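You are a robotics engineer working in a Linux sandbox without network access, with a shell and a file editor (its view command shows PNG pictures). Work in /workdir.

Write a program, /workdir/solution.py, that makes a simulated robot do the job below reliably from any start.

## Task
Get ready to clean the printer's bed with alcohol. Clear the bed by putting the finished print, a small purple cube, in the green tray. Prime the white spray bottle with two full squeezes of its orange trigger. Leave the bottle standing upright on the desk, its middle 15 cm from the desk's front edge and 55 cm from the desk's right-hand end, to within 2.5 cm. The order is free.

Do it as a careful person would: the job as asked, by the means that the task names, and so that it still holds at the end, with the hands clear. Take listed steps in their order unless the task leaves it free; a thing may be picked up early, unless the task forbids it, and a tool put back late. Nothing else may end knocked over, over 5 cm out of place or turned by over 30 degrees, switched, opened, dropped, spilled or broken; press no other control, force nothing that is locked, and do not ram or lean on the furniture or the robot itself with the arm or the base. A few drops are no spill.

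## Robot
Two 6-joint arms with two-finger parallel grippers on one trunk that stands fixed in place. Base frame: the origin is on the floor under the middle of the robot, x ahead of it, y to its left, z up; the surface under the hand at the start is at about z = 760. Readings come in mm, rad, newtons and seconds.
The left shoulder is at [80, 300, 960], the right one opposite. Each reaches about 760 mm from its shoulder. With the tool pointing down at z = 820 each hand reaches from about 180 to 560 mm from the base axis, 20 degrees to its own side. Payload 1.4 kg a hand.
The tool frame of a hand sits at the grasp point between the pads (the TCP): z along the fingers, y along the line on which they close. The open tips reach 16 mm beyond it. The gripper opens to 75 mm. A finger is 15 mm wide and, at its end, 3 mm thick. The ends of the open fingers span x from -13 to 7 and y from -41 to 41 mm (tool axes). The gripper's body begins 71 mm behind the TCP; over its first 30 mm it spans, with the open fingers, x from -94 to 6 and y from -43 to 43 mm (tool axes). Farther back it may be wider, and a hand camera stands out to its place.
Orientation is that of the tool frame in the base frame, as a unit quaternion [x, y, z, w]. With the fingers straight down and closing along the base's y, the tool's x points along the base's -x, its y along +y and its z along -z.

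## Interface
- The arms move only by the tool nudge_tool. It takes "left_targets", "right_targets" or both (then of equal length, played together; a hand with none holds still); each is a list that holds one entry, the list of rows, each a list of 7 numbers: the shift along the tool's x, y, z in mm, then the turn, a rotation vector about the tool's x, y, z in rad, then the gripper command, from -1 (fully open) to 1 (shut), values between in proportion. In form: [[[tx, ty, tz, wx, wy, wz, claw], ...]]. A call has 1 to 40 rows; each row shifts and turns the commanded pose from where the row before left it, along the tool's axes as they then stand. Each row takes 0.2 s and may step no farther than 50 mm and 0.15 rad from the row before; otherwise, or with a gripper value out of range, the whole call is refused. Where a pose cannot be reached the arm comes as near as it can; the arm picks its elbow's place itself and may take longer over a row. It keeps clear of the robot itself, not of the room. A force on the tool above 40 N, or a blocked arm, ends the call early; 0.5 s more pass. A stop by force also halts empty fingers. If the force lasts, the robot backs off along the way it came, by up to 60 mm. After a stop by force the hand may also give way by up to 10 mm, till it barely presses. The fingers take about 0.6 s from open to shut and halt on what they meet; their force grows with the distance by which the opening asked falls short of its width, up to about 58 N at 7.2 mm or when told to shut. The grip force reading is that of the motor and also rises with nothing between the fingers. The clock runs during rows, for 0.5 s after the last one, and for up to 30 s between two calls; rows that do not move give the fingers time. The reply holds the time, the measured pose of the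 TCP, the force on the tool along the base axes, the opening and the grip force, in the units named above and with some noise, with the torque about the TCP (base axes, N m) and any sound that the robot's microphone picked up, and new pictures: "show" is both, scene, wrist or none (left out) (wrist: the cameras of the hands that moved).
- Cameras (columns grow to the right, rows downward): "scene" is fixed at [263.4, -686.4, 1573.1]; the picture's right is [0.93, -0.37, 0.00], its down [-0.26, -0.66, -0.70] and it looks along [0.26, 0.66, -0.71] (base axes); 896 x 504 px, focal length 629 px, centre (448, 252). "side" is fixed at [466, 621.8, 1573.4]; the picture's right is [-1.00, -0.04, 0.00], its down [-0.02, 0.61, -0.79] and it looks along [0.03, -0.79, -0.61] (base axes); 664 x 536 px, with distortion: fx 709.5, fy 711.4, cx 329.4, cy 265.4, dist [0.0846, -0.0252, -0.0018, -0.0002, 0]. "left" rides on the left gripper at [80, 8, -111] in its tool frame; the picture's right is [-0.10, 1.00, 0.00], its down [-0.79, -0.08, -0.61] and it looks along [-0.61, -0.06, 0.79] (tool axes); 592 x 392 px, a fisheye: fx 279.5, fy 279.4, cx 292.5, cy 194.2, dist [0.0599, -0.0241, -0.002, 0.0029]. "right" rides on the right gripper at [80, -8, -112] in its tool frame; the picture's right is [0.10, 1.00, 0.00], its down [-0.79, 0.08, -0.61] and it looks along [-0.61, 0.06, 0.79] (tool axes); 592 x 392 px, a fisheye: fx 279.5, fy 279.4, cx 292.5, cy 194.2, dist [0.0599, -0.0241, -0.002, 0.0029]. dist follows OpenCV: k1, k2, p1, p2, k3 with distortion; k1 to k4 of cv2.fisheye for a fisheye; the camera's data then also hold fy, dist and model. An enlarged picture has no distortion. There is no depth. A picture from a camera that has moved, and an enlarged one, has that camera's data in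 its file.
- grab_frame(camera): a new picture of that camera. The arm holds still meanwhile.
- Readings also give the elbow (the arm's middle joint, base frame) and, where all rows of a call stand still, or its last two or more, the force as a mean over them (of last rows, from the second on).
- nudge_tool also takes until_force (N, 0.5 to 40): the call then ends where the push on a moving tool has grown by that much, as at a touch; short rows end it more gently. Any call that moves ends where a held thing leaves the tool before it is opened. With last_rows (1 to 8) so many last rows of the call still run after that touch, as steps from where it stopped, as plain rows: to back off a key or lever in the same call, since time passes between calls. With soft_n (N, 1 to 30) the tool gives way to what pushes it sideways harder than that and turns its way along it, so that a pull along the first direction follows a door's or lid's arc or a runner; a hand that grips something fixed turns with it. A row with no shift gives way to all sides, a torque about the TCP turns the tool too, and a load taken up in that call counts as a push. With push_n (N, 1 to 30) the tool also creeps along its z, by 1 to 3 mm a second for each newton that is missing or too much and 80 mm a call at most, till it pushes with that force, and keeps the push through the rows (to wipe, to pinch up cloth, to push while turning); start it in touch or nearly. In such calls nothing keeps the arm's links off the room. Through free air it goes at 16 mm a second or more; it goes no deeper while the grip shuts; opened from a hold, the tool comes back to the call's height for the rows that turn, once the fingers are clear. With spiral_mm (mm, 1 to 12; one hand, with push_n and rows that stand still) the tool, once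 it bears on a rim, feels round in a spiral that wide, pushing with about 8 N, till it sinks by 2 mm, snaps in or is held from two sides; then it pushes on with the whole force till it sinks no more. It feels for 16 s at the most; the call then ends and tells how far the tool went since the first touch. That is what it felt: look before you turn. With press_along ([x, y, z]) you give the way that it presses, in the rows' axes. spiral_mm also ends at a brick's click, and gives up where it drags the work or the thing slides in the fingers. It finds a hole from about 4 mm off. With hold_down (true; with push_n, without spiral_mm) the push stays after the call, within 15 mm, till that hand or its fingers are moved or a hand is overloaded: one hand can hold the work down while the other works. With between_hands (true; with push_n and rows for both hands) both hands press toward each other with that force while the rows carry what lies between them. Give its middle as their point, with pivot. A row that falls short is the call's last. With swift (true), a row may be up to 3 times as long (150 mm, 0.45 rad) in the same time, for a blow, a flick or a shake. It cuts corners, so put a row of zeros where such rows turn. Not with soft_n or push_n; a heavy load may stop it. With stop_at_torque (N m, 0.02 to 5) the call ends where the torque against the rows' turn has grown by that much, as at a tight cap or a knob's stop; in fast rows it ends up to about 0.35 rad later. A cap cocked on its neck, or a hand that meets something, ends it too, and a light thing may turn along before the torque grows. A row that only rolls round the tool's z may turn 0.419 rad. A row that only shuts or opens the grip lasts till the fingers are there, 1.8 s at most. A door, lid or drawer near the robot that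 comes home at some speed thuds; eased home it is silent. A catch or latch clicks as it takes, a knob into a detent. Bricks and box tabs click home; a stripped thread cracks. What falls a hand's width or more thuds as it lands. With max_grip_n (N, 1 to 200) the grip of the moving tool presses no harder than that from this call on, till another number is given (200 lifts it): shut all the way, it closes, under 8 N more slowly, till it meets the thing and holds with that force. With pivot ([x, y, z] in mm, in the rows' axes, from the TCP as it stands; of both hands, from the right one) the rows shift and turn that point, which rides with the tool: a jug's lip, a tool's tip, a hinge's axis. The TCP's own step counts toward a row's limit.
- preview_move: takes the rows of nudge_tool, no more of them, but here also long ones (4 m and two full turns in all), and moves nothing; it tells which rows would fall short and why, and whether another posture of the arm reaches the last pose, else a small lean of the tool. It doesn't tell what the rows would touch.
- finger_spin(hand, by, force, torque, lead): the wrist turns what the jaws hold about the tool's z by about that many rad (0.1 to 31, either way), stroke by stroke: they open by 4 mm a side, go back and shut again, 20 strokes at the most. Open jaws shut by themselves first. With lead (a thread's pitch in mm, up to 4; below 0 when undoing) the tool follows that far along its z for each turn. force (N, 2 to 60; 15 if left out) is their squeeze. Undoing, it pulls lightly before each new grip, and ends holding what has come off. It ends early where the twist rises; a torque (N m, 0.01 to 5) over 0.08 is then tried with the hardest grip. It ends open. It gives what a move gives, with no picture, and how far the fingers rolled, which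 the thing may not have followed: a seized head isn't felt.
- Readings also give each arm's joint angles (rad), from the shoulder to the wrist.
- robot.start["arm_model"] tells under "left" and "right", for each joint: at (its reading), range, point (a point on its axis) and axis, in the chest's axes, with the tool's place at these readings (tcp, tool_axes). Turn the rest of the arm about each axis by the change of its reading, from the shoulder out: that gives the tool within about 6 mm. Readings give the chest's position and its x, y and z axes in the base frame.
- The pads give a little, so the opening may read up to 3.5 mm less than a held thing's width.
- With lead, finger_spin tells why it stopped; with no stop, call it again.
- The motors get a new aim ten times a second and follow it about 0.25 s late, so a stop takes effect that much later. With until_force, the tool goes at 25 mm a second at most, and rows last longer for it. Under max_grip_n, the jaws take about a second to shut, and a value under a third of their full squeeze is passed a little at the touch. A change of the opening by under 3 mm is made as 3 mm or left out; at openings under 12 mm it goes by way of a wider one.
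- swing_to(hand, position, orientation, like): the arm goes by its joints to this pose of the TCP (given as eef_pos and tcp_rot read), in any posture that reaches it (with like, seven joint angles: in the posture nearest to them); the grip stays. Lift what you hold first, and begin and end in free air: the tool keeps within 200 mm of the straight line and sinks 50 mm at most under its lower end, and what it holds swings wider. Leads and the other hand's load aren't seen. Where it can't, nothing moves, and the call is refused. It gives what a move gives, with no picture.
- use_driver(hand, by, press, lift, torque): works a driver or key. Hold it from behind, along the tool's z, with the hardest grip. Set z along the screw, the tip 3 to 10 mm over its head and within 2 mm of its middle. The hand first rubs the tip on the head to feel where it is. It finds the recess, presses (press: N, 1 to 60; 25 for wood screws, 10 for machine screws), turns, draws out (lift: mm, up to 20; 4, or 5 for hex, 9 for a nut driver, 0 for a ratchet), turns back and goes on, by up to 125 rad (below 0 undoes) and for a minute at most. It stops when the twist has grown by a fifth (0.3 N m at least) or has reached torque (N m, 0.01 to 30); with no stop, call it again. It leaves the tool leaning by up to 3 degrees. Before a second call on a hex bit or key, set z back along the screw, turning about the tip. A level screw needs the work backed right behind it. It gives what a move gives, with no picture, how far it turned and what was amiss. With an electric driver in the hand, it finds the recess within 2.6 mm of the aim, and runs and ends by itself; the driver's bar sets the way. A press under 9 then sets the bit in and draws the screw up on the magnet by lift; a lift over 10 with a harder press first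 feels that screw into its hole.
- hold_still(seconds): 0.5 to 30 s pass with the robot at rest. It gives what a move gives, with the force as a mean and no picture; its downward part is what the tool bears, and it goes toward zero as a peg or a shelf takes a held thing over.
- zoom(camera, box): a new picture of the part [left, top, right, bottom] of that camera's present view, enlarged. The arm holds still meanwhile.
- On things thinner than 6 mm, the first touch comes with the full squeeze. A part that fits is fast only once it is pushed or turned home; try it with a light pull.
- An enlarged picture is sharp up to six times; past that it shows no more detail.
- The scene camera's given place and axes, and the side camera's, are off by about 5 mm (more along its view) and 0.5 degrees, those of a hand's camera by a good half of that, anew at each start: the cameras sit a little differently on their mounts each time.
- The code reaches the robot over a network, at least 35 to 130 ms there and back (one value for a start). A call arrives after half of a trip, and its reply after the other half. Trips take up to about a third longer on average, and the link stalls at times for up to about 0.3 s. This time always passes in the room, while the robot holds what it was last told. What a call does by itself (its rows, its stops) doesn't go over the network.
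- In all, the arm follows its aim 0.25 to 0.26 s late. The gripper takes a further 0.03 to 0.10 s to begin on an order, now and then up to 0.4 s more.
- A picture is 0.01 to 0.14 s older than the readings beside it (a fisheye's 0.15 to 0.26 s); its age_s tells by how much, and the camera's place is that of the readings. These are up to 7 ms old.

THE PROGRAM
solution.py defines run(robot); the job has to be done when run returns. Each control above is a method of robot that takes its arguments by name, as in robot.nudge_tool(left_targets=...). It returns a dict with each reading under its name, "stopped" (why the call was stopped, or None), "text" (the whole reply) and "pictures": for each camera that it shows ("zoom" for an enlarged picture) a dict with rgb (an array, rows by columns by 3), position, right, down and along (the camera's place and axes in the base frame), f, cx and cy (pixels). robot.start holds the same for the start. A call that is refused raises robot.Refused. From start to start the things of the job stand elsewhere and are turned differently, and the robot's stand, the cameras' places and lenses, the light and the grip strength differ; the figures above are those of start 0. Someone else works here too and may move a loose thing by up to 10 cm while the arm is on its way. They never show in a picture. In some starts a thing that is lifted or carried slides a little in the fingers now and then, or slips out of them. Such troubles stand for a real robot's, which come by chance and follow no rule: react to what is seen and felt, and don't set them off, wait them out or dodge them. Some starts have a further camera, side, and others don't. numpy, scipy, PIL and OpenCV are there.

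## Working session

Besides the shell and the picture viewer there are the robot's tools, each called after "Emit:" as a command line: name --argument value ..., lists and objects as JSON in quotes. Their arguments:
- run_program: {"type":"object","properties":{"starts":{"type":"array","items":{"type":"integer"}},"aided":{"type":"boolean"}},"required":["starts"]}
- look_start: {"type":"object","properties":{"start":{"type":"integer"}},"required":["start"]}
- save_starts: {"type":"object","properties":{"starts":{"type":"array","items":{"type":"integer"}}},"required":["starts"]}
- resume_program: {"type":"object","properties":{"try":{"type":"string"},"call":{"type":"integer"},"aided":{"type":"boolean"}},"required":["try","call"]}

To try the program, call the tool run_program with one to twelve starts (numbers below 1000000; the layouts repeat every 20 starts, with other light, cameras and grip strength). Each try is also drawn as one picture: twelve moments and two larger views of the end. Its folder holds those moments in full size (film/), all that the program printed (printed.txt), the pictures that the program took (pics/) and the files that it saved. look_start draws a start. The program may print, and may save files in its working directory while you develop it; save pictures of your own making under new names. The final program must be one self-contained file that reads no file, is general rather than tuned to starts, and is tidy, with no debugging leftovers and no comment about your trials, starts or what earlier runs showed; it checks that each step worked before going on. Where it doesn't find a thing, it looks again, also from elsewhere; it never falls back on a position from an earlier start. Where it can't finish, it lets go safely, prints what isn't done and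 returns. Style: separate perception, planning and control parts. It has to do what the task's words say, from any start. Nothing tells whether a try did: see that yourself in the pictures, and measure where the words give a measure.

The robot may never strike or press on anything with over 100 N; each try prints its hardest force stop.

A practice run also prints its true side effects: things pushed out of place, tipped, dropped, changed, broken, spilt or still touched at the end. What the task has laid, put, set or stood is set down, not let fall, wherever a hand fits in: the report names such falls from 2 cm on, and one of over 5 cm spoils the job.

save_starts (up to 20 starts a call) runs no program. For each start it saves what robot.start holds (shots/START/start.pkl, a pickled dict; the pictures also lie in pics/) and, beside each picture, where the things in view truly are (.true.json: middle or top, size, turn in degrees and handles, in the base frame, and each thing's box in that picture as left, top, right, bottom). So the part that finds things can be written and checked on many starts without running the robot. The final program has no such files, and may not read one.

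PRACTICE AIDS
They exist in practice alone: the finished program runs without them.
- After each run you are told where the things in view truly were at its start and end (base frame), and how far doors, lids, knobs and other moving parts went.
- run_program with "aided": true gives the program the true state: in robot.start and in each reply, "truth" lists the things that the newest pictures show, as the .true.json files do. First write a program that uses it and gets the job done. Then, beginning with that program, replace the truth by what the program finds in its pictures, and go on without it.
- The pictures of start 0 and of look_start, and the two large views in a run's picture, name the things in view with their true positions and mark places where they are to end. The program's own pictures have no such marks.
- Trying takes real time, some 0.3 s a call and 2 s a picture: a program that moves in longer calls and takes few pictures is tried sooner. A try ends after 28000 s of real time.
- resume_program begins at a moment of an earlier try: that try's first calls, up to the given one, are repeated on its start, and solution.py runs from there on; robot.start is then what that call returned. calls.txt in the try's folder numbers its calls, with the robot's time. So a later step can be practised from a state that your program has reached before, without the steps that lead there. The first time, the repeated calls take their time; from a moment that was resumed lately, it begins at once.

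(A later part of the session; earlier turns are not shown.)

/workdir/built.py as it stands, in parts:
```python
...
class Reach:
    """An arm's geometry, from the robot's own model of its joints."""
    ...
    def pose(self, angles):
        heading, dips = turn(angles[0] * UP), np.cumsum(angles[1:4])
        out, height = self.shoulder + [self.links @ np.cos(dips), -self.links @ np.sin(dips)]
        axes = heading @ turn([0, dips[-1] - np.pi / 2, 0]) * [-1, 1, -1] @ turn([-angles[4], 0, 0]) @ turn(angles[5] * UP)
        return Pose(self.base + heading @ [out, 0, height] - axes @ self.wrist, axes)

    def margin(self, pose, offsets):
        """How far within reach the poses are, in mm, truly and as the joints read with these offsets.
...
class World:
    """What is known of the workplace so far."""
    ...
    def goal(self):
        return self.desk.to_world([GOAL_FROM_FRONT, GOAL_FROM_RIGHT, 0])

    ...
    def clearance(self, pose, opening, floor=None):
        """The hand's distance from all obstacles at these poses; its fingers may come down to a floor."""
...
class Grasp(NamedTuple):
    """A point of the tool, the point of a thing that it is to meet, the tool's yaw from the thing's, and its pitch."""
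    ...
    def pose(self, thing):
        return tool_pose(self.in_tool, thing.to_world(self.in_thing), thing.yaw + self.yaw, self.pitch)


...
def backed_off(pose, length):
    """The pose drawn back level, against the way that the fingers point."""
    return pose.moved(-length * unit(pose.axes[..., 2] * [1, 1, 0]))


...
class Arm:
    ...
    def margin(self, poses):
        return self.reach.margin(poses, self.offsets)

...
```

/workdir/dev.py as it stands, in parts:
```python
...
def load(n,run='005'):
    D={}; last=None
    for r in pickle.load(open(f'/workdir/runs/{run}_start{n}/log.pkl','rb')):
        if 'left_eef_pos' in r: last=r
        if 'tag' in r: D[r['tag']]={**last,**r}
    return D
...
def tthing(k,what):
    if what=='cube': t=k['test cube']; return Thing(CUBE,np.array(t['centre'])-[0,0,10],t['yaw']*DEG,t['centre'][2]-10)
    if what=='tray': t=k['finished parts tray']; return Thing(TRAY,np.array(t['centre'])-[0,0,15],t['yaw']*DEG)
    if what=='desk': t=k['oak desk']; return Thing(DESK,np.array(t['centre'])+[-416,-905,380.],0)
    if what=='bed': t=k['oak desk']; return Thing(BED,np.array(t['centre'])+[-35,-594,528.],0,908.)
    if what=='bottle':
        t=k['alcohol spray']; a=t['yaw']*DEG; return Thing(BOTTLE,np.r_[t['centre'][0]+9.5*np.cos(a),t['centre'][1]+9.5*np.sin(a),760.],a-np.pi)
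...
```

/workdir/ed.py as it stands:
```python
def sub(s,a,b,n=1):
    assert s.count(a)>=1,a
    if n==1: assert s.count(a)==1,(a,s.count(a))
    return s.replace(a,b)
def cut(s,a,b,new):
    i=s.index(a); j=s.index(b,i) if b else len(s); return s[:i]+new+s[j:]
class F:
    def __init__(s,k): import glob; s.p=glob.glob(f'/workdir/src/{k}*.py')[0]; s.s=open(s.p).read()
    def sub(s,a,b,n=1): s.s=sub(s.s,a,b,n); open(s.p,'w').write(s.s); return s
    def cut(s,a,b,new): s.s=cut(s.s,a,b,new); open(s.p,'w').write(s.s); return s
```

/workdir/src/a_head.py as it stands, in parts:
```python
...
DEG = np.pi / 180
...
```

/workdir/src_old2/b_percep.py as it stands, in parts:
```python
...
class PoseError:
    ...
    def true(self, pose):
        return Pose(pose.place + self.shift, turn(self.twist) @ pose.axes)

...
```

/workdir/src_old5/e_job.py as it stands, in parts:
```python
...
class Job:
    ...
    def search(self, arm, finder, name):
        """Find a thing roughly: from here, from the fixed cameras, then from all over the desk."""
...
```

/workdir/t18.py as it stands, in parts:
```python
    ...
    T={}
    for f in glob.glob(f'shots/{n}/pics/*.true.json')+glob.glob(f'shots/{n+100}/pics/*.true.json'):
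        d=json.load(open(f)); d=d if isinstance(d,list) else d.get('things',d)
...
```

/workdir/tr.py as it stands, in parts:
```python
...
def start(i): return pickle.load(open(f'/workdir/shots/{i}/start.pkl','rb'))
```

```bash
cd /workdir && cat src/e_job.py
```

```text
# =============================================================================
# The job
# =============================================================================

CUBE_GRIP, BOTTLE_GRIP, NARROW_OPENING = 25.0, 40.0, 14.0
# The fingers just touch the trigger, then press it home with half and with full force. That leaves
# them wider apart than the last figure, unless the trigger is sliding off them.
TOUCH_OPENING, PRESS_OPENING, HOME_OPENING, SLIDING_OPENING = 63.0, 48.5, 45.0, 50.5
NEAR_GOAL = 0.4 * GOAL_TOLERANCE
PATIENCE = 8


class Job:
    """The right hand moves the cube and surveys the desk; the left hand works the bottle.

    A step returns True once it has seen that its part is done, and is run again until then.
    """

    def __init__(self, robot):
        self.robot, self.world = robot, World()
        self.left, self.right = Arm(robot, "left"), Arm(robot, "right")
        self.fixed_cameras = [name for name in ("scene", "side") if name in robot.start["pictures"]]
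        self.cube_grasp, self.cube_home, self.cube_tries, self.squeezes = None, None, [], 0

    def attempt(self, step):
        patience = PATIENCE
        while patience > 0:
            try:
                if step():
                    return True
                patience -= 1
            except (Setback, self.robot.Refused, np.linalg.LinAlgError) as setback:
                print(f"Setback: {setback}.")
                patience -= getattr(setback, "cost", 1)
                for arm in self.left, self.right:
                    arm.belief = Belief(arm.belief.offsets)
        return False

    # ---- getting about and looking ----

    def travel(self, arm, pose):
        if distance(arm.pose, pose) > 12:
            arm.move(*plan_path(self.world, arm, pose))

    def raise_hands(self):
        for arm in self.left, self.right:
            rest = rest_pose(self.world, arm)
            arm.move(arm.pose.moved(min(100, rest.place[2] - arm.pose.place[2]) * UP), rest)
        return True

    def rest(self):
        for arm in self.left, self.right:
            self.travel(arm, rest_pose(self.world, arm))
        return True

    def see(self, arm, finder):
        """Look through the hand's camera; a find also tells how the hand truly lies."""
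        view = arm.look()
        thing = finder(view)
        if thing:
            arm.belief = view.belief
        return view, thing

    def magnify(self, arm, view, thing):
        """Measure a thing more finely in an enlarged part of the last view."""
        view = arm.zoom(view, thing.to_world(np.vstack([part.corners for part in thing.shape.parts])))
        finer = track(view, thing, find_cube) if thing.shape is CUBE else refit(view, thing)
        arm.belief = view.belief
        return view, finer or thing

    def see_again(self, arm, thing, name, finder=None, limit=15.0):
        """Another look at a thing that was just measured; it must still be in its place.

        With a finder, the hand has come a good way since, and the thing may show farther off.
        """
        view, seen = self.see(arm, lambda view: track(view, thing, finder) if finder else refit(view, thing))
        if seen and seen.shape is CUBE:
            _, seen = self.magnify(arm, view, seen)
        if seen:
            self.world.note(**{name: seen})
        if not seen or change(thing, seen) > limit:
            raise Setback(f"the {name} has moved as the hand came near")
        return getattr(self.world, name)

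    def fixed_views(self):
        for name in self.fixed_cameras:
            yield View(self.robot.grab_frame(camera=name)["pictures"][name])

    def sightings(self, arm, known, finder):
        """Where a thing may be: as last known, as seen from here, from the fixed cameras and from all over the desk."""
        yield known
        yield seek(arm.look(), finder)
        yield from map(finder, self.fixed_views())
        for spot in search_spots(arm):
            self.travel(arm, plan_vantage(self.world, arm, spot, 420, 55 * DEG))
            yield seek(arm.look(), finder)

    def inspect(self, arm, known, finder, name):
        """Measure a thing from near by; where it shows badly, look again from another height."""
        for thing in self.sightings(arm, known, finder):
            for steeper, least in (0, 0.7), (15 * DEG, 0.6), (-10 * DEG, 0.5):
                if not thing or not arm.reach.covers(thing.place):
                    break
                target, span, slope = best_view(thing)
                self.travel(arm, plan_vantage(self.world, arm, target, span, slope + steeper))
                view = arm.look()
                thing = seek(view, finder)
                if thing and thing.match > least:
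                    arm.belief = view.belief
                    return view, thing
        raise Missing(f"the {name} was not found within reach")

    def overview(self):
        """Measure the desk's corner, the tray and the bottle in one picture; gives those that it shows."""
        arm = self.right
        self.rest()
        arm.set_opening(NARROW_OPENING)
        for shift in (0, 0, 0), (-20, -50, -20), (50, 30, -20):
            self.travel(arm, rest_pose(self.world, arm).moved(shift))
            _, found = self.see(arm, lambda view: survey(view, self.world.bottle))
            self.world.note(**found)
            if "desk" in found:
                return found
        raise Setback("the desk's corner and the tray were not found")

    def get_bearings(self):
        self.overview()
        if not self.world.bottle:
            self.world.bottle = next(filter(None, map(find_bottle, self.fixed_views())), None)
        return True

    # ---- the cube ----

    def holds_cube(self):
        return self.right.claw > 0.9 and 0.6 * CUBE_SIZE < self.right.opening < 1.5 * CUBE_SIZE

    def inspect_tray(self):
        """Measure the tray from above; gives an enlarged view of it."""
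        view, tray = self.magnify(self.right, *self.inspect(self.right, self.world.tray, find_tray, "tray"))
        self.world.note(tray=tray)
        return view

    def inspect_cube(self):
        finder = find_cube if self.world.bed else lambda view: find_cube(view, [BED_Z])
        view, cube = self.inspect(self.right, self.world.cube, finder, "cube")
        if cube.level == BED_Z:
            cube, self.world.bed = fit(view, [cube, find_bed(view, cube)], 12.0)
            self.right.belief = view.belief
        self.world.note(cube=self.magnify(self.right, view, cube)[1])

    def pick_cube(self):
        arm, rough = self.right, self.world.cube
        failed = [grasp for cube, grasp in self.cube_tries if change(cube, rough) < 15]
        self.cube_grasp = grasp = plan_cube_grasp(self.world, arm, rough, failed)
        self.cube_tries.append((rough, grasp))
        height = hover_height(grasp.pose(rough), rough.level)
        self.travel(arm, hovering(grasp.pose(rough), height))
        cube = self.see_again(arm, rough, "cube", find_cube, 20.0)
        sag = arm.sag
        try:
            arm.move(hovering(grasp.pose(cube), height - CUBE_HOVER / 2), speed=80.0)
            cube = self.see_again(arm, cube, "cube")
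            arm.move(grasp.pose(cube), speed=50.0)
            arm.settle(grasp.pose(cube), 5.0)
            if arm.miss(grasp.pose(cube)) > 9:
                raise Setback("the hand does not get down to the cube")
            arm.grip(CUBE_GRIP)
            if not self.holds_cube():
                arm.let_go(FULL_OPENING)
                raise Setback("the cube was missed")
            self.cube_home, self.world.cube = arm.pose, None
        finally:
            arm.move(hovering(grasp.pose(cube)), speed=80.0, sag=sag)

    def set_cube_down(self, pose):
        arm, sag = self.right, self.right.sag
        try:
            arm.move(hovering(pose, 12), speed=60.0)
            arm.move(pose, speed=40.0)
            arm.settle(pose, 8.0)
            arm.let_go(RELEASE_OPENING)
        finally:
            arm.move(hovering(pose), speed=80.0, sag=sag)

    def put_cube(self):
        arm, world = self.right, self.world
        drop, rough = plan_cube_drop(world, arm, self.cube_grasp), world.tray
        self.travel(arm, hovering(drop.pose(rough)))
        if not self.holds_cube():
            raise Setback("the cube has slipped from the fingers")
        self.see_again(arm, rough, "tray", find_tray, 28.0)
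        arm.move(hovering(drop.pose(world.tray), 0.7 * CUBE_HOVER), speed=60.0)
        self.see_again(arm, world.tray, "tray")
        self.set_cube_down(drop.pose(world.tray))

    def clear_bed(self):
        if self.holds_cube():
            self.inspect_tray()
        else:
            self.right.set_opening(FULL_OPENING)
            view = self.inspect_tray()
            if shows_cube_in(view, self.world.tray):
                return True
            self.world.tray_room = map_tray(view, self.world.tray)
            self.inspect_cube()
            self.pick_cube()
        self.put_cube()
        return False

    def free_hand(self):
        """Put the cube back where it was taken from, if it is still held."""
        if self.holds_cube():
            self.travel(self.right, hovering(self.cube_home))
            self.set_cube_down(self.cube_home)
        return True

    # ---- the bottle ----

    @contextmanager
    def round_neck(self, hold, places=()):
        """Bring the left hand's open fingers round the bottle's neck, and take them away again."""
        arm, world = self.left, self.world
        arm.set_opening(hold.opening)
        world.bottle = rough = self.inspect(arm, world.bottle, find_bottle, "bottle")[1]
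        grasp = plan_neck_grasp(world, arm, hold, [rough.place, *places])
        first, *others = stand_offs(arm, grasp.pose(rough))
        self.travel(arm, backed_off(grasp.pose(rough), first))
        self.see_again(arm, rough, "bottle", find_bottle, 40.0)
        sag = arm.sag
        try:
            for back in others:
                arm.move(backed_off(grasp.pose(world.bottle), back), speed=80.0)
                self.see_again(arm, world.bottle, "bottle")
            arm.settle(backed_off(grasp.pose(world.bottle), others[-1]), 4.5)
            arm.move(grasp.pose(world.bottle), speed=50.0)
            arm.settle(grasp.pose(world.bottle), 4.0)
            yield grasp
        finally:
            arm.let_go(hold.opening)
            arm.move(backed_off(arm.pose, BOTTLE_STAND_OFFS[1] + 10), speed=60.0, sag=sag)

    def centre_on_neck(self, grasp):
        """A squeeze makes the bottle creep toward one finger, which would drag it along on the way out."""
        self.see_again(self.left, self.world.bottle, "bottle")
        self.left.settle(grasp.pose(self.world.bottle), 3.5)

    def squeeze(self):
        """Pull the trigger once and let it spring back. Gives whether it clicked, as at the end of a full stroke."""
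        arm, clicks = self.left, self.left.clicks
        try:
            arm.set_opening(TOUCH_OPENING)
            arm.set_opening(PRESS_OPENING, steps=3)
            if arm.opening > SLIDING_OPENING:
                arm.set_opening(HOME_OPENING)
        finally:
            full = arm.clicks > clicks
            self.squeezes += full
        arm.set_opening(TOUCH_OPENING, steps=3)
        arm.set_opening(FULL_OPENING)
        return full

    def prime_bottle(self):
        if self.squeezes < SQUEEZES:
            with self.round_neck(SQUEEZE) as grasp:
                self.centre_on_neck(grasp)
                while self.squeezes < SQUEEZES:
                    full = self.squeeze()
                    self.centre_on_neck(grasp)
                    if not full:
                        raise Setback("the trigger did not go all the way")
        return True

    def carry_bottle(self, surveyed):
        """Carry the bottle to the goal. The way is best known from the picture that showed both."""
        arm, world = self.left, self.world
        with self.round_neck(CARRY, [world.goal]):
            bottle = world.bottle
            unmoved = surveyed and np.linalg.norm(surveyed.place - bottle.place) < 35
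            shift = world.way_to_goal(surveyed if unmoved else bottle)
            lift = carry_height(world, bottle.place + shift) * UP
            sag = arm.sag
            arm.grip(BOTTLE_GRIP)
            start = arm.pose
            if abs(arm.opening - 2 * COLLAR_RADIUS) > 9:
                raise Setback("the bottle was missed")
            try:
                arm.take_weight(sag)
                width = arm.opening
                for pose in hops(arm.pose, start.moved(lift), start.moved(lift + shift), start.moved(8 * UP + shift)):
                    arm.hop(pose, arm.sag, arm.load)
                    if abs(arm.opening - width) > 2.5 or arm.pose.place[2] > pose.place[2] + 9:
                        raise Setback("the bottle has slipped in the fingers")
            finally:
                shift = (arm.pose.place - start.place) * [1, 1, 0]
                world.bottle = replace(bottle, place=bottle.place + shift)
                arm.give_weight(start.moved(shift), sag)

    def place_bottle(self):
        bottle = self.overview().get("bottle")
        if bottle and np.linalg.norm(self.world.way_to_goal(bottle)) < NEAR_GOAL:
            return True
        self.carry_bottle(bottle)
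        return False


def run(robot):
    job = Job(robot)
    job.attempt(job.raise_hands)
    job.attempt(job.get_bearings)
    job.attempt(job.clear_bed)
    job.attempt(job.free_hand)
    job.attempt(job.rest)
    primed = job.attempt(job.prime_bottle)
    placed = job.attempt(job.place_bottle)
    cleared = job.attempt(job.clear_bed)
    job.attempt(job.free_hand)
    job.attempt(job.rest)
    parts = {"the cube is not in the tray": cleared, "the bottle is not primed": primed,
             "the bottle does not stand in its place": placed}
    undone = [part for part, done in parts.items() if not done]
    print(f"Not done: {'; '.join(undone)}." if undone else "The job is done.")
```

```bash
cd /workdir && cat src/d_control.py && cat wrap.py && cat mk.sh && cat t69.py && cat summ.py
```

```text
# =============================================================================
# Control: move one arm, work its gripper and look through its camera
# =============================================================================

# Friction lets each joint rest this far behind its command, whichever way it last turned.
JOINT_PLAY = np.array([2.5, 11.0, 7.0, 6.0, 4.0, 3.0]) / 1000
JOINT_STIFFNESS = np.array([80.0, 80.0, 80.0, 10.0, 10.0, 10.0])
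MOST_SAG, MOST_LOAD, MOST_MISS, EMPTY_OPENING = 0.04, 14.0, 35.0, 10.0


class Arm:
    """One arm, with its latest readings and the offsets of its joints that its pictures have shown.

    The offsets turn the hand far more than they shift it, at least where it stands at the start.
    The joints are soft, so their command has four parts: the angles wanted, a lead that takes up
    their play, the bend that a load (N) gives them, and the sag, which is what else the readings show.
    """

    def __init__(self, robot, side):
        self.robot, self.side = robot, side
        self.reach = Reach(robot.start["arm_model"][side], np.array(robot.start["chest position"]))
        self.belief, self.mount, self.gains, self.claw, self.clicks = Belief(), None, None, -1.0, 0
        self._note(robot.start)
        self.command, self.lead, self.load = self.angles, np.zeros(6), 0.0
        self.modes = self.reach.modes(self.reading) * HAND_DOUBT
        self._view(robot.start["pictures"][side])

    def _note(self, reply):
        turned = Rotation.from_quat(reply[f"{self.side}_tcp_rot"]).as_matrix()
        self.reading = Pose(np.array(reply[f"{self.side}_eef_pos"], float), turned)
        self.angles, self.opening = self.reach.angles(self.reading), reply[f"{self.side}_gripper_width"]
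        self.joints = reply[f"{self.side}_joint angles"]
        self.clicks += "click" in str(reply.get("heard"))

    def _swing(self):
        """Send the command as a pose, not as steps."""
        place, axes = self.reach.pose(self.command)
        reply = self.robot.swing_to(hand=self.side, position=place.tolist(), like=self.joints,
                                    orientation=Rotation.from_matrix(axes).as_quat().tolist())
        self._note(reply)
        return reply

    def _give_up(self, reason):
        """The robot has not kept to the command: set it to where the arm now is, and begin the step anew."""
        self.command, self.lead, self.load = self.angles.clip(*self.reach.limits.T), np.zeros(6), 0.0
        with suppress(self.robot.Refused):
            self._swing()
        raise Setback(f"the {self.side} arm was {reason}")

    def _view(self, picture):
        angles = self.angles
        carrier = Carrier(self.reading, lambda offsets: self.reach.pose(angles + self.modes @ offsets), self.opening)
        if self.gains is None:
            self.gains = find_gains(View(picture, carrier))
        if self.mount is None:
            self.mount = find_mount(View(picture, carrier))
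        return View(picture, carrier, self.belief, np.zeros(3) if self.mount is None else self.mount, self.gains)

    def _play(self, rows, **options):
        """Run the rows; gives the last reply."""
        for first in range(0, len(rows), 40):
            batch = [[float(value) for value in row] for row in rows[first:first + 40]]
            reply = self.robot.nudge_tool(**{f"{self.side}_targets": [batch]}, **options)
            self._note(reply)
            if reply["stopped"] or "out of reach" in reply["text"]:
                self._give_up(reply["stopped"] or "at the end of its reach")
        return reply

    def _still(self, count):
        return [[0, 0, 0, 0, 0, 0, self.claw]] * count

    def _wait(self, **options):
        """Hold still until the arm has stopped swinging; gives the last reply."""
        for _ in range(4):
            before = self.reading
            reply = self._play(self._still(1), **options)
            if distance(before, self.reading) < 2.5:
                break
        return reply

    def _bend(self, angles):
        return self.load * self.reach.levers(angles) / JOINT_STIFFNESS

    def _aim(self, angles, pose, sag):
        """Set the command that takes the joints from these angles to the pose; gives their angles there."""
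        step = self.reach.angles(pose) - self.offsets - angles
        step[(np.abs(step) < 0.002 + 0.15 * JOINT_PLAY) & (step * self.lead <= 0)] = 0
        angles, self.lead = angles + step, np.where(step == 0, self.lead, JOINT_PLAY * np.sign(step))
        self.command = (angles + self.lead + sag + self._bend(angles)).clip(*self.reach.limits.T)
        return angles

    def _follow(self, poses, sag):
        """Go through the poses, while the allowance for sag changes to that given."""
        angles, rows = self.angles, []
        for pose, allowance in zip(poses, np.linspace(self.sag, sag, len(poses) + 1)[1:]):
            before = self.reach.pose(self.command)
            angles = self._aim(angles, pose, allowance)
            after = self.reach.pose(self.command)
            shift, swing = before.to_own(after.place), turn_vector(before.axes.T @ after.axes)
            parts = 1 + int(max(np.linalg.norm(shift) / 45, np.linalg.norm(swing) / 0.14))
            stops = between(before, after, np.linspace(0, 1, parts + 1))
            rows += [[*(b - a) @ axes, *swing / parts, self.claw] for a, b, axes in zip(stops.place, stops.place[1:], stops.axes)]
        self._play(rows)

    @property
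    def offsets(self):
        return self.modes @ self.belief.offsets

    @property
    def pose(self):
        return self.reach.pose(self.angles + self.offsets)

    @property
    def sag(self):
        return (self.command - self.lead - self._bend(self.angles) - self.angles).clip(-MOST_SAG, MOST_SAG)

    def margin(self, poses):
        return self.reach.margin(poses, self.offsets)

    def miss(self, pose):
        return distance(self.pose, pose, 100.0)

    def move(self, *points, speed=120.0, sag=None):
        """Go through the poses in straight lines, at that speed in mm a second.

        A touch falsifies the sag, so a move away from one is given the sag as it was in free air.
        """
        poses = []
        for start, end in zip((self.pose,) + points, points):
            count = 2 + int(distance(start, end) / min(0.2 * speed, 20))
            poses += map(Pose, *between(start, end, np.arange(1, count + 1) / count))
        self._follow(poses, self.sag if sag is None else sag)
        if self.miss(points[-1]) > 5:
            self._wait()
        if self.miss(points[-1]) > MOST_MISS:
            raise Setback(f"the {self.side} hand did not get to its place")

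    def settle(self, pose, tolerance):
        """Take out what the soft joints leave over of a move to this pose, as long as that gets on."""
        last = np.inf
        while tolerance < self.miss(pose) < 0.7 * last:
            last = self.miss(pose)
            self.move(pose, speed=80.0)

    def hop(self, pose, sag, load):
        """One short step with a load. The arm then trails so far that rows would count as blocked."""
        self.load = load
        self._aim(self.angles, pose, sag)
        try:
            stopped = self._swing()["stopped"]
        except self.robot.Refused:
            stopped = "at the end of its reach"
        if stopped:
            self._give_up(stopped)

    def take_weight(self, sag):
        """Bear more and more of what the hand holds, until it comes off its support."""
        start = self.pose
        while self.pose.place[2] < start.place[2] + 7:
            if self.load > MOST_LOAD:
                raise Setback("a thing does not come off the desk")
            self.hop(start.moved(10 * UP), sag, self.load + (0.7 if self.load else 2.5))

    def give_weight(self, pose, sag):
        """Sink to the pose and hand the load over to what is below. Fingers that have lost it stay up."""
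        if self.opening < EMPTY_OPENING:
            pose, self.load = self.pose, 0.0
        for load in np.linspace(self.load, 0, 6)[1:]:
            self.hop(pose, sag, load)

    def set_opening(self, opening, steps=1):
        claws = np.linspace(1 - 2 * self.opening / FULL_OPENING, 1 - 2 * opening / FULL_OPENING, steps + 1)[1:].clip(-1, 1)
        self.claw = claws[-1]
        self._play([[0, 0, 0, 0, 0, 0, claw] for claw in claws] + self._still(1), max_grip_n=200)

    def let_go(self, opening):
        """Open the fingers. A setback must not leave that half done."""
        with suppress(Setback):
            return self.set_opening(opening, steps=3)
        self.set_opening(opening)

    def grip(self, force):
        """Shut the fingers with that force."""
        self.claw = 1.0
        self._play(self._still(3), max_grip_n=force)

    def look(self):
        return self._view(self._wait(show="wrist")["pictures"][self.side])

    def zoom(self, view, points):
        """An enlarged picture of the part of the last view that holds these points."""
        pixels = view.project(points)
        box = np.clip([pixels.min(0) - 12, pixels.max(0) + 12], 0, view.size).astype(int)
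        return self._view(self.robot.zoom(camera=self.side, box=box.ravel().tolist())["pictures"]["zoom"])



# ---------------- DEV WRAPPER ----------------
import pickle, traceback, functools, time as _time
_run = run
_LOG = open('dbg.txt', 'w', buffering=1); _K = {}; _REC = []; _N = [0]
def _p(*a): print(*a, file=_LOG)
def _r(v, n=0): return '(' + ' '.join('%.*f' % (n, x) for x in np.ravel(v)) + ')'
def _truth(r):
    for t in r.get('truth') or []:
        n = t['name']
        if n == 'test cube':
            if any(u['name'] == n and u['centre'][2] > 850 for u in r['truth']) and t['centre'][2] < 850 or t['centre'][1] > 300: continue
            if t['centre'][2] < 850:
                if 'tray' not in _K: continue
                o = (np.array(t['centre']) - _K['tray']['centre']) @ turn(_K['tray']['yaw'] * DEG * UP)
                if min(np.hypot(o[0] + 32.3, o[1] + 3.9), np.hypot(o[0] + 67.7, o[1] - 3)) < 6: continue
            n = 'cube'
        n = {'finished parts tray': 'tray', 'alcohol spray': 'bottle', 'oak desk': 'desk', 'alcohol spray trigger': 'trig'}.get(n, n)
        if n in ('cube', 'tray', 'bottle') and n in _K and (np.abs(np.array(_K[n]['centre']) - t['centre']).max() > 0.5 or t['tilt'] != _K[n]['tilt']): _p('      T', n, t['centre'], t['yaw'], 'tilt', t['tilt'])
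        if n == 'trig' and n in _K and t['now'] != _K[n]['now']: _p('      T trig', t['now'])
        _K[n] = t
def _tt(what):
    t = _K.get(what if what != 'bed' else 'desk')
    if not t: return None
    c = np.array(t['centre']); a = t['yaw'] * DEG
    return {'cube': (c - [0, 0, 10], a), 'tray': (c - [0, 0, 15], a), 'desk': (c + [-416, -905, 380.], 0), 'bed': (c + [-35, -594, 528.], 0),
            'bottle': (c + [9.5 * np.cos(a), 9.5 * np.sin(a), -112], a - np.pi)}[what]
def _ts(t):
    if t is None: return 'None'
    what = {id(CUBE): 'cube', id(TRAY): 'tray', id(DESK): 'desk', id(BED): 'bed'}.get(id(t.shape), 'bottle'); T = _tt(what)
    s = f'{what}{_r(t.place)} y{t.yaw / DEG:.0f} m{t.match:.2f}'
    return s + (f' err{_r(t.place - T[0])} y{wrap(t.yaw - T[1], {"cube": np.pi / 2, "tray": np.pi}.get(what, 2 * np.pi)) / DEG:.0f}' if T else '')
class _Rob:
    def __init__(s, robot): s._r = robot; s.start = robot.start; s.Refused = robot.Refused; _truth(robot.start)
    def __getattr__(s, name):
        def call(**k):
            r = getattr(s._r, name)(**k); _N[0] += 1
            if name == 'nudge_tool':
                h = 'left' if 'left_targets' in k else 'right'; rows = np.array(k[h + '_targets'][0]); R = Rotation.from_quat(r[h + '_tcp_rot']).as_matrix()
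                opt = {a: b for a, b in k.items() if 'targets' not in a and a != 'press_along'}
                if not k.get('show') or r['stopped']: _p(f"  {_N[0]} {r['t']} {h[0]} n{len(rows)} d{_r(R @ rows[:, :3].sum(0))} -> {_r(r[h + '_eef_pos'], 1)} y{np.degrees(np.arctan2(R[0, 1] * -1, R[1, 1])):.0f} p{np.degrees(np.arcsin(-R[2, 2])):.0f} F{_r(r[h + '_wrist_force'])} w{r[h + '_gripper_width']} g{r[h + '_gripper_force']}", opt or '', r['stopped'] or '', *[l for l in r['text'].split('\n') if 'out of reach' in l or 'heard' in l])
            if name == 'swing_to': h = k['hand']; _p(f"  {_N[0]} {r['t']} swing", _r(k['position']), '->', _r(r[h + '_eef_pos'], 1), f"F{_r(r[h + '_wrist_force'])} w{r[h + '_gripper_width']} g{r[h + '_gripper_force']}", r['stopped'] or '', r.get('heard') or '')
            _truth(r); _REC.append({**r, 'call': _N[0], 'name': name, 'known': dict(_K)})
            return r
        return call
def _spy(name, fmt):
    f = globals()[name]
    def g(*a, **k):
        t0 = _time.process_time(); r = f(*a, **k); _p('   ', f'[{_N[0]}]', name, fmt(a, r), '%.1fs' % (_time.process_time() - t0)); return r
    globals()[name] = g
def _es(v):
    rd = v.reading if isinstance(v, Arm) else v.carrier.reading
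    return f'E{_r(turn_vector(v.pose.axes @ rd.axes.T) / DEG, 1)}{_r(v.pose.place - rd.place)}'
for _n in 'find_cube', 'find_tray', 'find_bottle', 'find_desk': _spy(_n, lambda a, r: _ts(r) + ' ' + _es(a[0]))
for _n in 'plan_cube_grasp', 'plan_cube_drop', 'plan_neck_grasp': _spy(_n, lambda a, r: f'{_r(r.in_thing)} y{wrap(r.yaw) / DEG:.0f} p{r.pitch / DEG:.0f}')
_spy('plan_path', lambda a, r: ' '.join(_r(p.place) for p in r) + ' c%.0f m%.0f' % (min(a[0].clearance(between(x, y, np.linspace(0, 1, 20)), a[1].opening).min() for x, y in zip([a[1].pose] + r, r)), min(a[1].margin(between(x, y, np.linspace(0, 1, 20))).min() for x, y in zip([a[1].pose] + r, r))))
_spy('shows_cube_in', lambda a, r: str(r))
_spy('find_mount', lambda a, r: 'None' if r is None else _r(r, 1))
_sa = Job.see_again
def _sa2(s, arm, *a, **k):
    r = _sa(s, arm, *a, **k); _p('   ', f'[{_N[0]}] again', _ts(r), _es(arm), 'axis' + _r(arm.pose.to_own(r.to_world([0, 0, 173])), 1) if r.shape is BOTTLE else ''); return r
Job.see_again = _sa2
_mg = Job.magnify
def _mg2(s, arm, *a, **k):
    r = _mg(s, arm, *a, **k); _p('   ', f'[{_N[0]}] zoom', _ts(r[1]), _es(arm)); return r
Job.magnify = _mg2
_fit = fit
def fit(view, things, reach):
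    r = _fit(view, things, reach)
    if len(things) > 1:
        _p('   ', f'[{_N[0]}] fit', ' | '.join(map(_ts, r)), _es(view))
    return r
_sv = survey
def survey(view, last):
    r = _sv(view, last)
    if 'bottle' in r: _p(f'    [{_N[0]}] survey', _ts(r['bottle']), 'GOAL miss seen', _r(r['desk'].to_own(r['bottle'].to_world(BOTTLE_MIDDLE))[:2] - [150, 550], 1), 'true', _r((_tt('bottle')[0] + 7 * turn(_tt('bottle')[1] * UP)[:, 0] - _tt('desk')[0])[:2] - [150, 550], 1) if 'bottle' in _K and 'desk' in _K else '')
    return r
for _n, _f in list(vars(Job).items()):
    if callable(_f) and _n not in ('__init__', 'travel', 'see', 'fixed_views', 'rest_pose', 'attempt', 'holds_cube', 'see_again', 'round_neck', 'rest', 'free_hand', 'inspect', 'magnify'):
        def _w(f=_f, n=_n):
            def g(*a, **k):
                if not n.startswith('_'): _p('==', n)
                try: return f(*a, **k)
                except Setback as e: _p('!! SETBACK', n, e); raise
            return g
        setattr(Job, _n, _w())
_move = Arm._follow; _JL = []
def _mv(s, pts, *a):
    l0 = s.lead.copy(); _move(s, pts, *a); _p('        miss', _r(s.pose.place - pts[-1].place, 1), 'sag', _r(1000 * s.sag), f'L{s.load:.1f}' if s.load else '')
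    _JL.append((s.side, l0, s.lead.copy(), s.sag, s.reach.angles(s.reading), s.reach.angles(pts[-1]) - s.offsets, s.claw))
Arm._follow = _mv
_hop = Arm.hop
def _hp(s, pose, *a):
    _hop(s, pose, *a); _p('        miss', _r(s.pose.place - pose.place, 1), 'sag', _r(1000 * s.sag), f'L{s.load:.1f}')
Arm.hop = _hp
def run(robot):
    pickle.dump(dict(robot.start), open('start.pkl', 'wb'))
    try: _run(_Rob(robot))
    except Exception: _p(traceback.format_exc()); raise
    finally:
        for r in _REC:
            for p in (r.get('pictures') or {}).values(): p['rgb'] = cv2.imencode('.png', p['rgb'])[1]
        pickle.dump(_JL, open('jl.pkl', 'wb')); pickle.dump(_REC, open('rec.pkl', 'wb'))
#!/bin/bash
# mk.sh [final]
cd /workdir; if [ "$1" = final ]; then cat src/[a-e]*.py > solution.py; else cat src/[a-e]*.py wrap.py > solution.py; fi; python -m py_compile solution.py && wc -l solution.py
import glob,re,numpy as np,sys
P=lambda l: [float(x) for x in re.findall(r'-?\d+\.?\d*',l)]
for d in sorted(glob.glob('runs/0[12][0-9]_*')):
    try: L=open(d+'/dbg.txt').read().split('\n')
    except: continue
    if int(d[5:8])<18: continue
    for k,l in enumerate(L):
        if l.startswith('!! SETBACK carry_bottle') and ('slipped' in l or 'left the tool' in l):
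            i=max(j for j in range(k) if "'max_grip_n': 40.0" in L[j]); rows=[]
            for j in range(i,k):
                if ' swing ' in L[j] or j==i:
                    m=re.search(r'-> \(([^)]*)\).* w([\d.]+) g([\d.]+)',L[j]); t=next((x for x in L[j+1:j+3] if 'T bottle' in x),None)
                    rows.append((P(m[1]),float(m[2]),float(m[3]),P(t) if t else rows[-1][3] if rows else [0]*5))
            z=[r[3][2]-r[0][2] for r in rows]; e=next((n for n in range(1,len(rows)) if z[n]-z[n-1]<-5 or abs(rows[n][1]-rows[0][1])>2),len(rows)-1)
            print(d[5:],'w0',rows[0][1],'hop',e)
            for r in rows[e-1:e+2]: print('    tcp',r[0],'w',r[1],'g',r[2],'rel',np.round(np.subtract(r[3][:3],r[0])),'z',r[3][2],'tilt',r[3][4])
import sys,glob,re
for d in sorted(sum((glob.glob(f'/workdir/runs/{a}*') for a in sys.argv[1:]),[]),key=lambda s:(s.split('_')[0],int(s.split('start')[1]))):
    L=open(d+'/dbg.txt').read().split('\n')
    g=[l for l in L if 'GOAL' in l]; sb=[l[11:] for l in L if l.startswith('!!') and l.split()[2] in('clear_bed','prime_bottle','place_bottle','get_bearings','raise_hands','overview')]
    cm=[tuple(map(int,m)) for l in L for m in re.findall(r'plan_path .* c(-?\d+) m(-?\d+)',l)]
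    tilt=max([int(l.split()[-1]) for l in L if ' T bottle' in l] or [0])
    print(d.split('/')[-1],g[-1].split('GOAL miss')[1] if g else None,'| c',min(c for c,m in cm),'m',min(m for c,m in cm),'| tilt',tilt,'| carries',L.count('== carry_bottle'),'sq',L.count('== squeeze'),'|','; '.join(sb))
```

```bash
cd /workdir && export OMP_NUM_THREADS=1 && python t69.py 2>&1 | cut -c1-150 && sed -n 1,60p dev.py | cut -c1-220 && cat e70.py | head -60
```

```text
018_start7 w0 32.2 hop 0
    tcp [473.6, 85.9, 904.9] w 32.2 g 35.3 rel [  1.  -8. -32.] z 873.0 tilt 1.0
022_start33 w0 30.8 hop 8
    tcp [621.2, 132.3, 940.1] w 30.8 g 32.4 rel [ 13. -11. -55.] z 885.0 tilt 1.0
    tcp [612.1, 121.6, 948.7] w 33.8 g 30.2 rel [ 11.  -4. -75.] z 874.0 tilt 5.0
    tcp [616.9, 120.0, 946.2] w 33.8 g 29.4 rel [ 10.  -4. -72.] z 874.0 tilt 5.0
024_start48 w0 31.6 hop 6
    tcp [606.4, 56.3, 918.8] w 31.6 g 39.7 rel [  8.  -5. -46.] z 873.0 tilt 1.0
    tcp [609.5, 54.2, 936.0] w 33.9 g 1.1 rel [ 10.  -4. -63.] z 873.0 tilt 2.0
    tcp [607.6, 56.0, 939.1] w 33.4 g 41.6 rel [  6.  -3. -65.] z 874.0 tilt 5.0
025_start52 w0 31.4 hop 6
    tcp [633.8, 122.7, 892.7] w 31.4 g 33.5 rel [-11. -10. -19.] z 874.0 tilt 1.0
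    tcp [636.3, 118.9, 906.2] w 33.3 g 0.2 rel [-11.  -6. -33.] z 873.0 tilt 2.0
    tcp [635.2, 119.3, 909.4] w 33.0 g 32.8 rel [-13.  -5. -36.] z 873.0 tilt 4.0
025_start54 w0 30.9 hop 6
    tcp [577.4, 190.4, 921.1] w 30.9 g 34.2 rel [  9.  -4. -45.] z 876.0 tilt 1.0
    tcp [580.0, 190.8, 934.5] w 33.6 g 33.7 rel [  9.  -1. -60.] z 874.0 tilt 6.0
    tcp [583.7, 190.9, 931.7] w 33.6 g 33.9 rel [  9.  -2. -58.] z 874.0 tilt 5.0
025_start55 w0 30.9 hop 6
    tcp [576.7, 191.1, 911.5] w 30.9 g 39.4 rel [  4.  -5. -36.] z 876.0 tilt 0.0
    tcp [576.9, 190.1, 921.4] w 32.5 g 1.4 rel [  4.  -2. -41.] z 880.0 tilt 3.0
    tcp [577.9, 179.4, 924.6] w 33.5 g 38.6 rel [  3.  -0. -50.] z 875.0 tilt 6.0
027_start60 w0 30.6 hop 10
    tcp [517.1, 300.4, 928.2] w 30.6 g 34.6 rel [  7.  -6. -42.] z 886.0 tilt 1.0
    tcp [526.7, 286.8, 956.4] w 4.0 g 0.1 rel [ 76.  -1. -96.] z 860.0 tilt 41.0
    tcp [526.6, 286.7, 955.9] w 0.0 g 0.1 rel [ 150.   -2. -173.] z 783.0 tilt 95.0
027_start95 w0 29.1 hop 9
    tcp [579.1, 180.7, 924.3] w 29.1 g 37.8 rel [  6.  -6. -33.] z 891.0 tilt 1.0
    tcp [588.3, 173.4, 954.9] w 0.0 g 0.1 rel [ 163.  -16. -169.] z 786.0 tilt 90.0
    tcp [588.2, 173.1, 954.4] w 0.0 g 0.0 rel [ 165.  -18. -172.] z 782.0 tilt 95.0
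import glob,pickle,sys,types
def build(parts='ab'):
    return ''.join(open(f).read() for f in sorted(glob.glob('/workdir/src/*.py')) if f.split('/')[-1][0] in parts)
open('/workdir/built.py','w').write(build('abcde'))
from built import *
def load(n,run='005'):
    D={}; last=None
    for r in pickle.load(open(f'/workdir/runs/{run}_start{n}/log.pkl','rb')):
        if 'left_eef_pos' in r: last=r
        if 'tag' in r: D[r['tag']]={**last,**r}
    return D
def hview(D,tag):
    r=D[tag]; b=D[tag.replace('_z','')]; h=list(b['pictures'])[0]
    return View(list(r['pictures'].values())[0],(np.array(b[h+'_eef_pos']),Rotation.from_quat(b[h+'_tcp_rot']).as_matrix()),b[h+'_gripper_width'])
def tthing(k,what):
    if what=='cube': t=k['test cube']; return Thing(CUBE,np.array(t['centre'])-[0,0,10],t['yaw']*DEG,t['centre'][2]-10)
    if what=='tray': t=k['finished parts tray']; return Thing(TRAY,np.array(t['centre'])-[0,0,15],t['yaw']*DEG)
    if what=='desk': t=k['oak desk']; return Thing(DESK,np.array(t['centre'])+[-416,-905,380.],0)
    if what=='bed': t=k['oak desk']; return Thing(BED,np.array(t['centre'])+[-35,-594,528.],0,908.)
    if what=='bottle':
        t=k['alcohol spray']; a=t['yaw']*DEG; return Thing(BOTTLE,np.r_[t['centre'][0]+9.5*np.cos(a),t['centre'][1]+9.5*np.sin(a),760.],a-np.pi)
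def draw(v,things,k=1,flip=True):
    im=cv2.resize(v.rgb[...,::-1].astype(np.uint8),None,fx=k,fy=k,interpolation=cv2.INTER_CUBIC)
    for t in things:
        if t is None: continue
        p=visible_outline(v,t)[0]
        for u in v.project(t.to_world(p)): cv2.circle(im,tuple(np.rint((u+.5)*k-.5).astype(int)),1,(255,255,0),-1)
    return im[::-1,::-1].copy() if flip and v.carrier.opening is not None else im
def es(v):
    rd=v.carrier.reading; return 'E[%.1f %.1f %.1f|%.0f %.0f %.0f]'%(*(turn_vector(v.pose.axes@rd.axes.T)/DEG),*(v.pose.place-rd.place))
def ts(t,T):
    if t is None: return 'None'
    per={id(CUBE):np.pi/2,id(TRAY):np.pi}.get(id(T.shape),2*np.pi); d=t.place-T.place
    return f'({d[0]:.0f},{d[1]:.0f},{d[2]:.0f} y{wrap(t.yaw-T.yaw,per)/DEG:.0f} m{t.match:.2f})'
def tile(ims,nx,h):
    ims=[cv2.resize(i,(int(i.shape[1]*h/i.shape[0]),h),interpolation=cv2.INTER_AREA) for i in ims]
    rows=[np.hstack(ims[i:i+nx]) for i in range(0,len(ims),nx)]; W=max(r.shape[1] for r in rows)
    return np.vstack([np.pad(r,((0,0),(0,W-r.shape[1]),(0,0))) for r in rows])
def rec(run):
    R={r['call']:r for r in pickle.load(open(glob.glob(f'/workdir/runs/{run}*/rec.pkl')[0],'rb'))}
    return R
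def mkarms(run):
    import tr,os
    n=int(run.split('start')[1]); f=glob.glob(f'/workdir/runs/{run}*/start.pkl')
    class Rb: start=pickle.load(open(f[0],'rb')) if f else tr.start(n)
    return {h:Arm(Rb,h) for h in('left','right')}
def rview(R,n,arms=None):
    r=R[n]; name,p=list(r['pictures'].items())[0]; p=dict(p,rgb=cv2.imdecode(p['rgb'],1))
    if name in('scene','side'): return View(p)
    if name=='zoom': r=R[n-1]; name=list(r['pictures'])[0]
    arms[name]._note(r); return arms[name]._view(p)
def ktruth(r):
    k=r['known']; K={'oak desk':k.get('desk'),'alcohol spray':k.get('bottle'),'finished parts tray':k.get('tray'),'test cube':k.get('cube')}
    return {w:tthing(K,w) for w,n in(('desk','oak desk'),('bottle','alcohol spray'),('tray','finished parts tray'),('cube','test cube')) if K[n]}
from ed import F
b=F('b')
b.sub('''def track(view, thing, finder):''','''def track(view, thing, finder, good=0.75):''')
b.sub('''    if near and near.match > 0.75:
        return near
    fitted''','''    if near and near.match > good:
        return near
    fitted''')
c=F('c')
c.sub('''def descent_cost(world, arm, poses, opening, floor):
    """The cost of coming down to these poses from a hover."""
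    stages = [hovering(poses, height) for height in np.linspace(0, CUBE_HOVER, 4)]
''','''def hover_height(pose, floor):
    """How high to hover. A flat hand's camera hangs below the fingers, and has to look down on the floor all the same."""
    return np.maximum(CUBE_HOVER, floor + CUBE_HOVER - 4 - pose.to_world(CAMERA_IN_TOOL[None])[..., 0, 2:])


def descent_cost(world, arm, poses, opening, floor):
    """The cost of coming down to these poses from a hover."""
    stages = [hovering(poses, height) for height in np.linspace(0, hover_height(poses, floor), 4)]
''')
c.sub('''def plan_cube_grasp(world, arm, cube):
    """A grasp across two faces of the cube, as steep as the reach allows."""''','''def plan_cube_grasp(world, arm, cube, failed):
    """A grasp across two faces of the cube, as steep as the reach allows, and unlike those that have failed."""''')
c.sub('''    if cost.min() > 12:
        raise Setback("no grasp reaches the cube")
''','''    if cost.min() > 12:
        raise Setback("no grasp reaches the cube")
    for grasp in failed:
        cost += 0.6 * np.exp(-(np.hypot((yaws - cube.yaw - grasp.yaw) / 2, pitches - grasp.pitch) / (6 * DEG)) ** 2)
''')
e=F('e')
e.sub('''        self.cube_grasp, self.cube_home, self.squeezes = None, None, 0
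''','''        self.cube_grasp, self.cube_home, self.cube_tries, self.squeezes = None, None, [], 0
''')
e.sub('''    def magnify(self, arm, view, thing):''','''    def magnify(self, arm, view, thing, finder):''')
e.sub('''        thing = refit(view, thing) or thing
''','''        thing = track(view, thing, finder, 0.9) or thing
''')
```

```bash
cd /workdir && export OMP_NUM_THREADS=1 && cat tr.py | head -30 && cat > t72.py <<'E'
from dev import *
import tr,json
for n in range(20):
    st=tr.start(n); T={t['name']:t for f in glob.glob(f'shots/{n}/pics/*.true.json') for t in (lambda j: j if isinstance(j,list) else j['things'])(json.load(open(f)))}
    b=tthing(T,'bottle'); d=tthing(T,'desk'); w=World(desk=d,bed=tthing(T,'bed'),tray=tthing(T,'tray'))
    R=Reach(st['arm_model']['left'],np.array(st['chest position']))
    out=[]
    for p in (-20,-15,-10,-5,0,4,10,20):
        best=(-99,0)
        for side in(-1,1):
          for sw in(0,-4,4,-8,8,-12,12):
            g=Grasp(np.array([-23.9,0,-5.]),np.array([0,0,170.]),side*(90+sw)*DEG,p*DEG); m=[];c=[]
            for pl in b.place,w.goal:
                P=g.pose(replace(b,place=pl))
                for S in P,backed_off(P,52): m.append(R.margin(S,np.zeros(6))); c.append(w.clearance(S,75.))
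            best=max(best,(min(m),min(c)))
        out.append('%4.0f/%-3.0f'%best)
    print(n,b.place[:2].round(),round(b.yaw/DEG),w.goal[:2].round(),*out)
E
python t72.py
```

```text
import json,pickle,numpy as np,glob
def truth(i):
    out={}
    L=[]
    for c in ['scene','side','left','right']:
        try: t=json.load(open(f'/workdir/shots/{i}/pics/000_{c}.true.json'))['things']
        except: continue
        for x in t:
            if not any(y['name']==x['name'] and y['centre']==x['centre'] for y in L): L.append(x)
    return L
def named(i):
    L=truth(i); o={}
    for x in L:
        n=x['name']
        if n=='test cube' and x['centre'][2]>850: o['cube']=x
        if n=='finished parts tray': o['tray']=x
        if n=='alcohol spray': o['bottle']=x
        if n=='alcohol spray trigger': o['trig']=x
        if n=='oak desk': o['desk']=x
    return o
def start(i): return pickle.load(open(f'/workdir/shots/{i}/start.pkl','rb'))
0 [682.  82.] -90 [530.  40.]  -76/11   -54/18   -28/26     6/34    45/44    71/52    93/66    84/90 
1 [669.  42.] -90 [530. -10.]  -62/11   -41/18   -15/26    18/34    59/44    79/52    95/66    80/90 
2 [599. 268.] -90 [530.  40.]  -76/11   -56/18   -32/26    -6/34    21/44    43/52    76/66   114/90 
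3 [436. 222.] -90 [530.  90.]  -99/0    -99/0    -99/0    -84/34   -36/44     5/52    24/66    42/90 
4 [570. 216.] -90 [580.  40.]  -87/11   -65/18   -41/26   -13/34    16/44    41/52    78/66   107/90 
5 [467. 170.] -90 [530.  40.]  -99/0    -99/0    -89/26   -51/34    -9/44    26/52    58/66    74/90 
6 [512. 242.] -90 [530.  40.]  -99/0    -99/0    -75/26   -44/34    -9/44    19/52    57/66    73/90 
7 [486.  96.] -90 [480. -10.]  -99/0    -91/18   -62/26   -26/34    17/44    46/52    75/66    91/86 
8 [616.  66.] -90 [530.  40.]  -76/11   -54/18   -28/26     5/30    45/28    71/29   102/54   129/73 
9 [626. 146.] -90 [580. -10.]  -49/11   -29/18    -6/26    20/34    48/44    71/52    95/66   128/90 
10 [435. 112.] -90 [480.  40.]  -99/0    -99/0    -94/26   -54/34    -0/44    44/52    64/66    82/86 
11 [508. 162.] -90 [480.  40.]  -99/0    -92/18   -64/26   -31/34     6/33    36/33    73/45    88/50 
12 [628. 130.] -90 [530.  40.]  -76/11   -54/18   -28/26     6/34    45/44    71/52    99/66   130/90 
13 [636. 140.] -90 [530.  40.]  -76/11   -54/18   -28/26     5/34    45/44    71/52    99/66   130/90 
14 [588. 198.] -90 [530.  90.]  -88/11   -66/18   -39/26    -6/34    25/44    49/52    85/66   117/90 
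15 [584. 206.] -90 [580.  40.]  -78/11   -57/18   -33/26    -6/34    23/44    47/52    83/66   113/90 
16 [602. 200.] -90 [480.  40.]  -99/0    -78/18   -50/26   -15/34    30/44    53/52    80/66   111/90 
17 [616.  48.] -90 [530. -10.]  -62/11   -41/18   -15/26    18/34    59/44    79/52   103/66   129/86 
18 [474. 114.] -90 [530.  40.]  -99/0    -99/0    -72/26   -35/34     9/44    45/46    78/53    94/54 
19 [631. 136.] -90 [480.  40.]  -99/0    -78/18   -50/26   -15/34    33/44    63/52    91/66   111/90 
```

```bash
cd /workdir && export OMP_NUM_THREADS=1 && cp -r src src_old7 && cat > t73.py <<'E'
import glob,re,numpy as np,sys
P=lambda l: [float(x) for x in re.findall(r'-?\d+\.?\d*',l)]
for d in sorted(sum((glob.glob(f'/workdir/runs/{a}*') for a in sys.argv[1:]),[])):
    L=open(d+'/dbg.txt').read().split('\n')
    for i,l in enumerate(L):
        if "'max_grip_n': 40.0" in l:
            j=i+1; z=[];w=[];tl=[];cur=None; g=[]
            ax=next(x for x in L[i::-1] if 'axis(' in x)
            while j<len(L) and not (' l n' in L[j]):
                if ' swing ' in L[j]:
                    t=next((x for x in L[j+1:j+3] if 'T bottle' in x),None)
                    if t: cur=P(t)
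                    z.append(round(cur[2]-872) if cur else 0); tl.append(int(cur[4]) if cur else 0)
                    m=re.search(r' w([\d.]+) g([\d.]+)',L[j]); w.append(float(m[1])); g.append(float(m[2]))
                j+=1
            sb=[x[24:] for x in L[j:j+25] if x.startswith('!! SETBACK carry')]
            print(d.split('/')[-1],'w',min(w or [0]),max(w or [0]),'g',min(g or [0]),'tilt',max(tl or [0]),'z',*z,*sb)
E
python t73.py 026 027
```

```text
026_start34 w 30.3 30.6 g 36.7 tilt 2 z 1 1 1 1 6 13 15 14 14 14 14 14 13 12 10 1 1 1 1 0
026_start54 w 30.3 30.6 g 30.1 tilt 2 z 1 1 1 1 5 14 11 15 12 13 14 14 13 14 8 1 1 1 1 1
026_start58 w 30.9 30.9 g 31.9 tilt 2 z 1 1 1 6 15 17 16 17 16 16 16 5 1 1 1 1 1
026_start74 w 30.7 30.7 g 32.7 tilt 2 z 1 1 1 3 7 14 15 13 13 15 13 14 14 14 10 1 1 1 1 1
026_start75 w 30.0 30.0 g 38.1 tilt 2 z 1 1 1 1 6 13 20 15 16 15 15 16 14 16 14 16 2 1 1 1 1 1
026_start78 w 29.3 29.4 g 35.3 tilt 2 z 1 1 1 5 8 17 19 13 18 15 16 18 3 1 1 1 1 1
027_start60 w 30.6 30.6 g 35.0 tilt 2 z 1 1 1 1 1 3 15 11 13 13 12 14 13 13 15 12 14 13 15 13 17 12 14 13 18 13 14 8 2 1 1 1 1
027_start60 w 0.0 30.6 g 0.0 tilt 95 z 1 1 1 3 6 16 16 13 14 -12 -89 -90 -90 -90 -90 -90 the left arm was stopped (left hand): the held thing left the tool; the commanded pose is now the measured one
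027_start61 w 31.3 31.3 g 32.9 tilt 1 z 1 1 1 1 1 6 18 14 11 14 15 13 15 14 16 14 16 12 1 1 1 1 1
027_start62 w 29.2 29.8 g 33.6 tilt 2 z 1 1 1 2 7 14 19 13 15 15 15 15 15 15 16 14 15 17 14 17 4 1 1 1 1 1
027_start64 w 30.7 31.7 g 31.4 tilt 2 z 1 1 1 1 2 8 14 16 16 13 14 14 15 13 13 13 15 14 2 1 1 1 1 0
027_start65 w 31.0 31.0 g 34.9 tilt 2 z 1 1 1 2 5 10 22 16 16 16 16 17 18 17 18 16 7 1 1 1 1 1
027_start70 w 30.6 30.6 g 33.7 tilt 3 z 1 1 1 3 5 11 24 17 17 16 18 17 7 1 1 1 1 1
027_start76 w 30.8 30.9 g 35.0 tilt 1 z 1 1 1 2 4 11 15 13 14 13 15 15 15 13 16 15 15 16 17 7 0 0 0 0 0
027_start95 w 0.0 29.1 g 0.0 tilt 95 z 1 1 1 1 3 7 17 19 -86 -90 -90 -90 -90 -90 -90 the left arm was stopped (left hand): the held thing left the tool; the commanded pose is now the measured one
```

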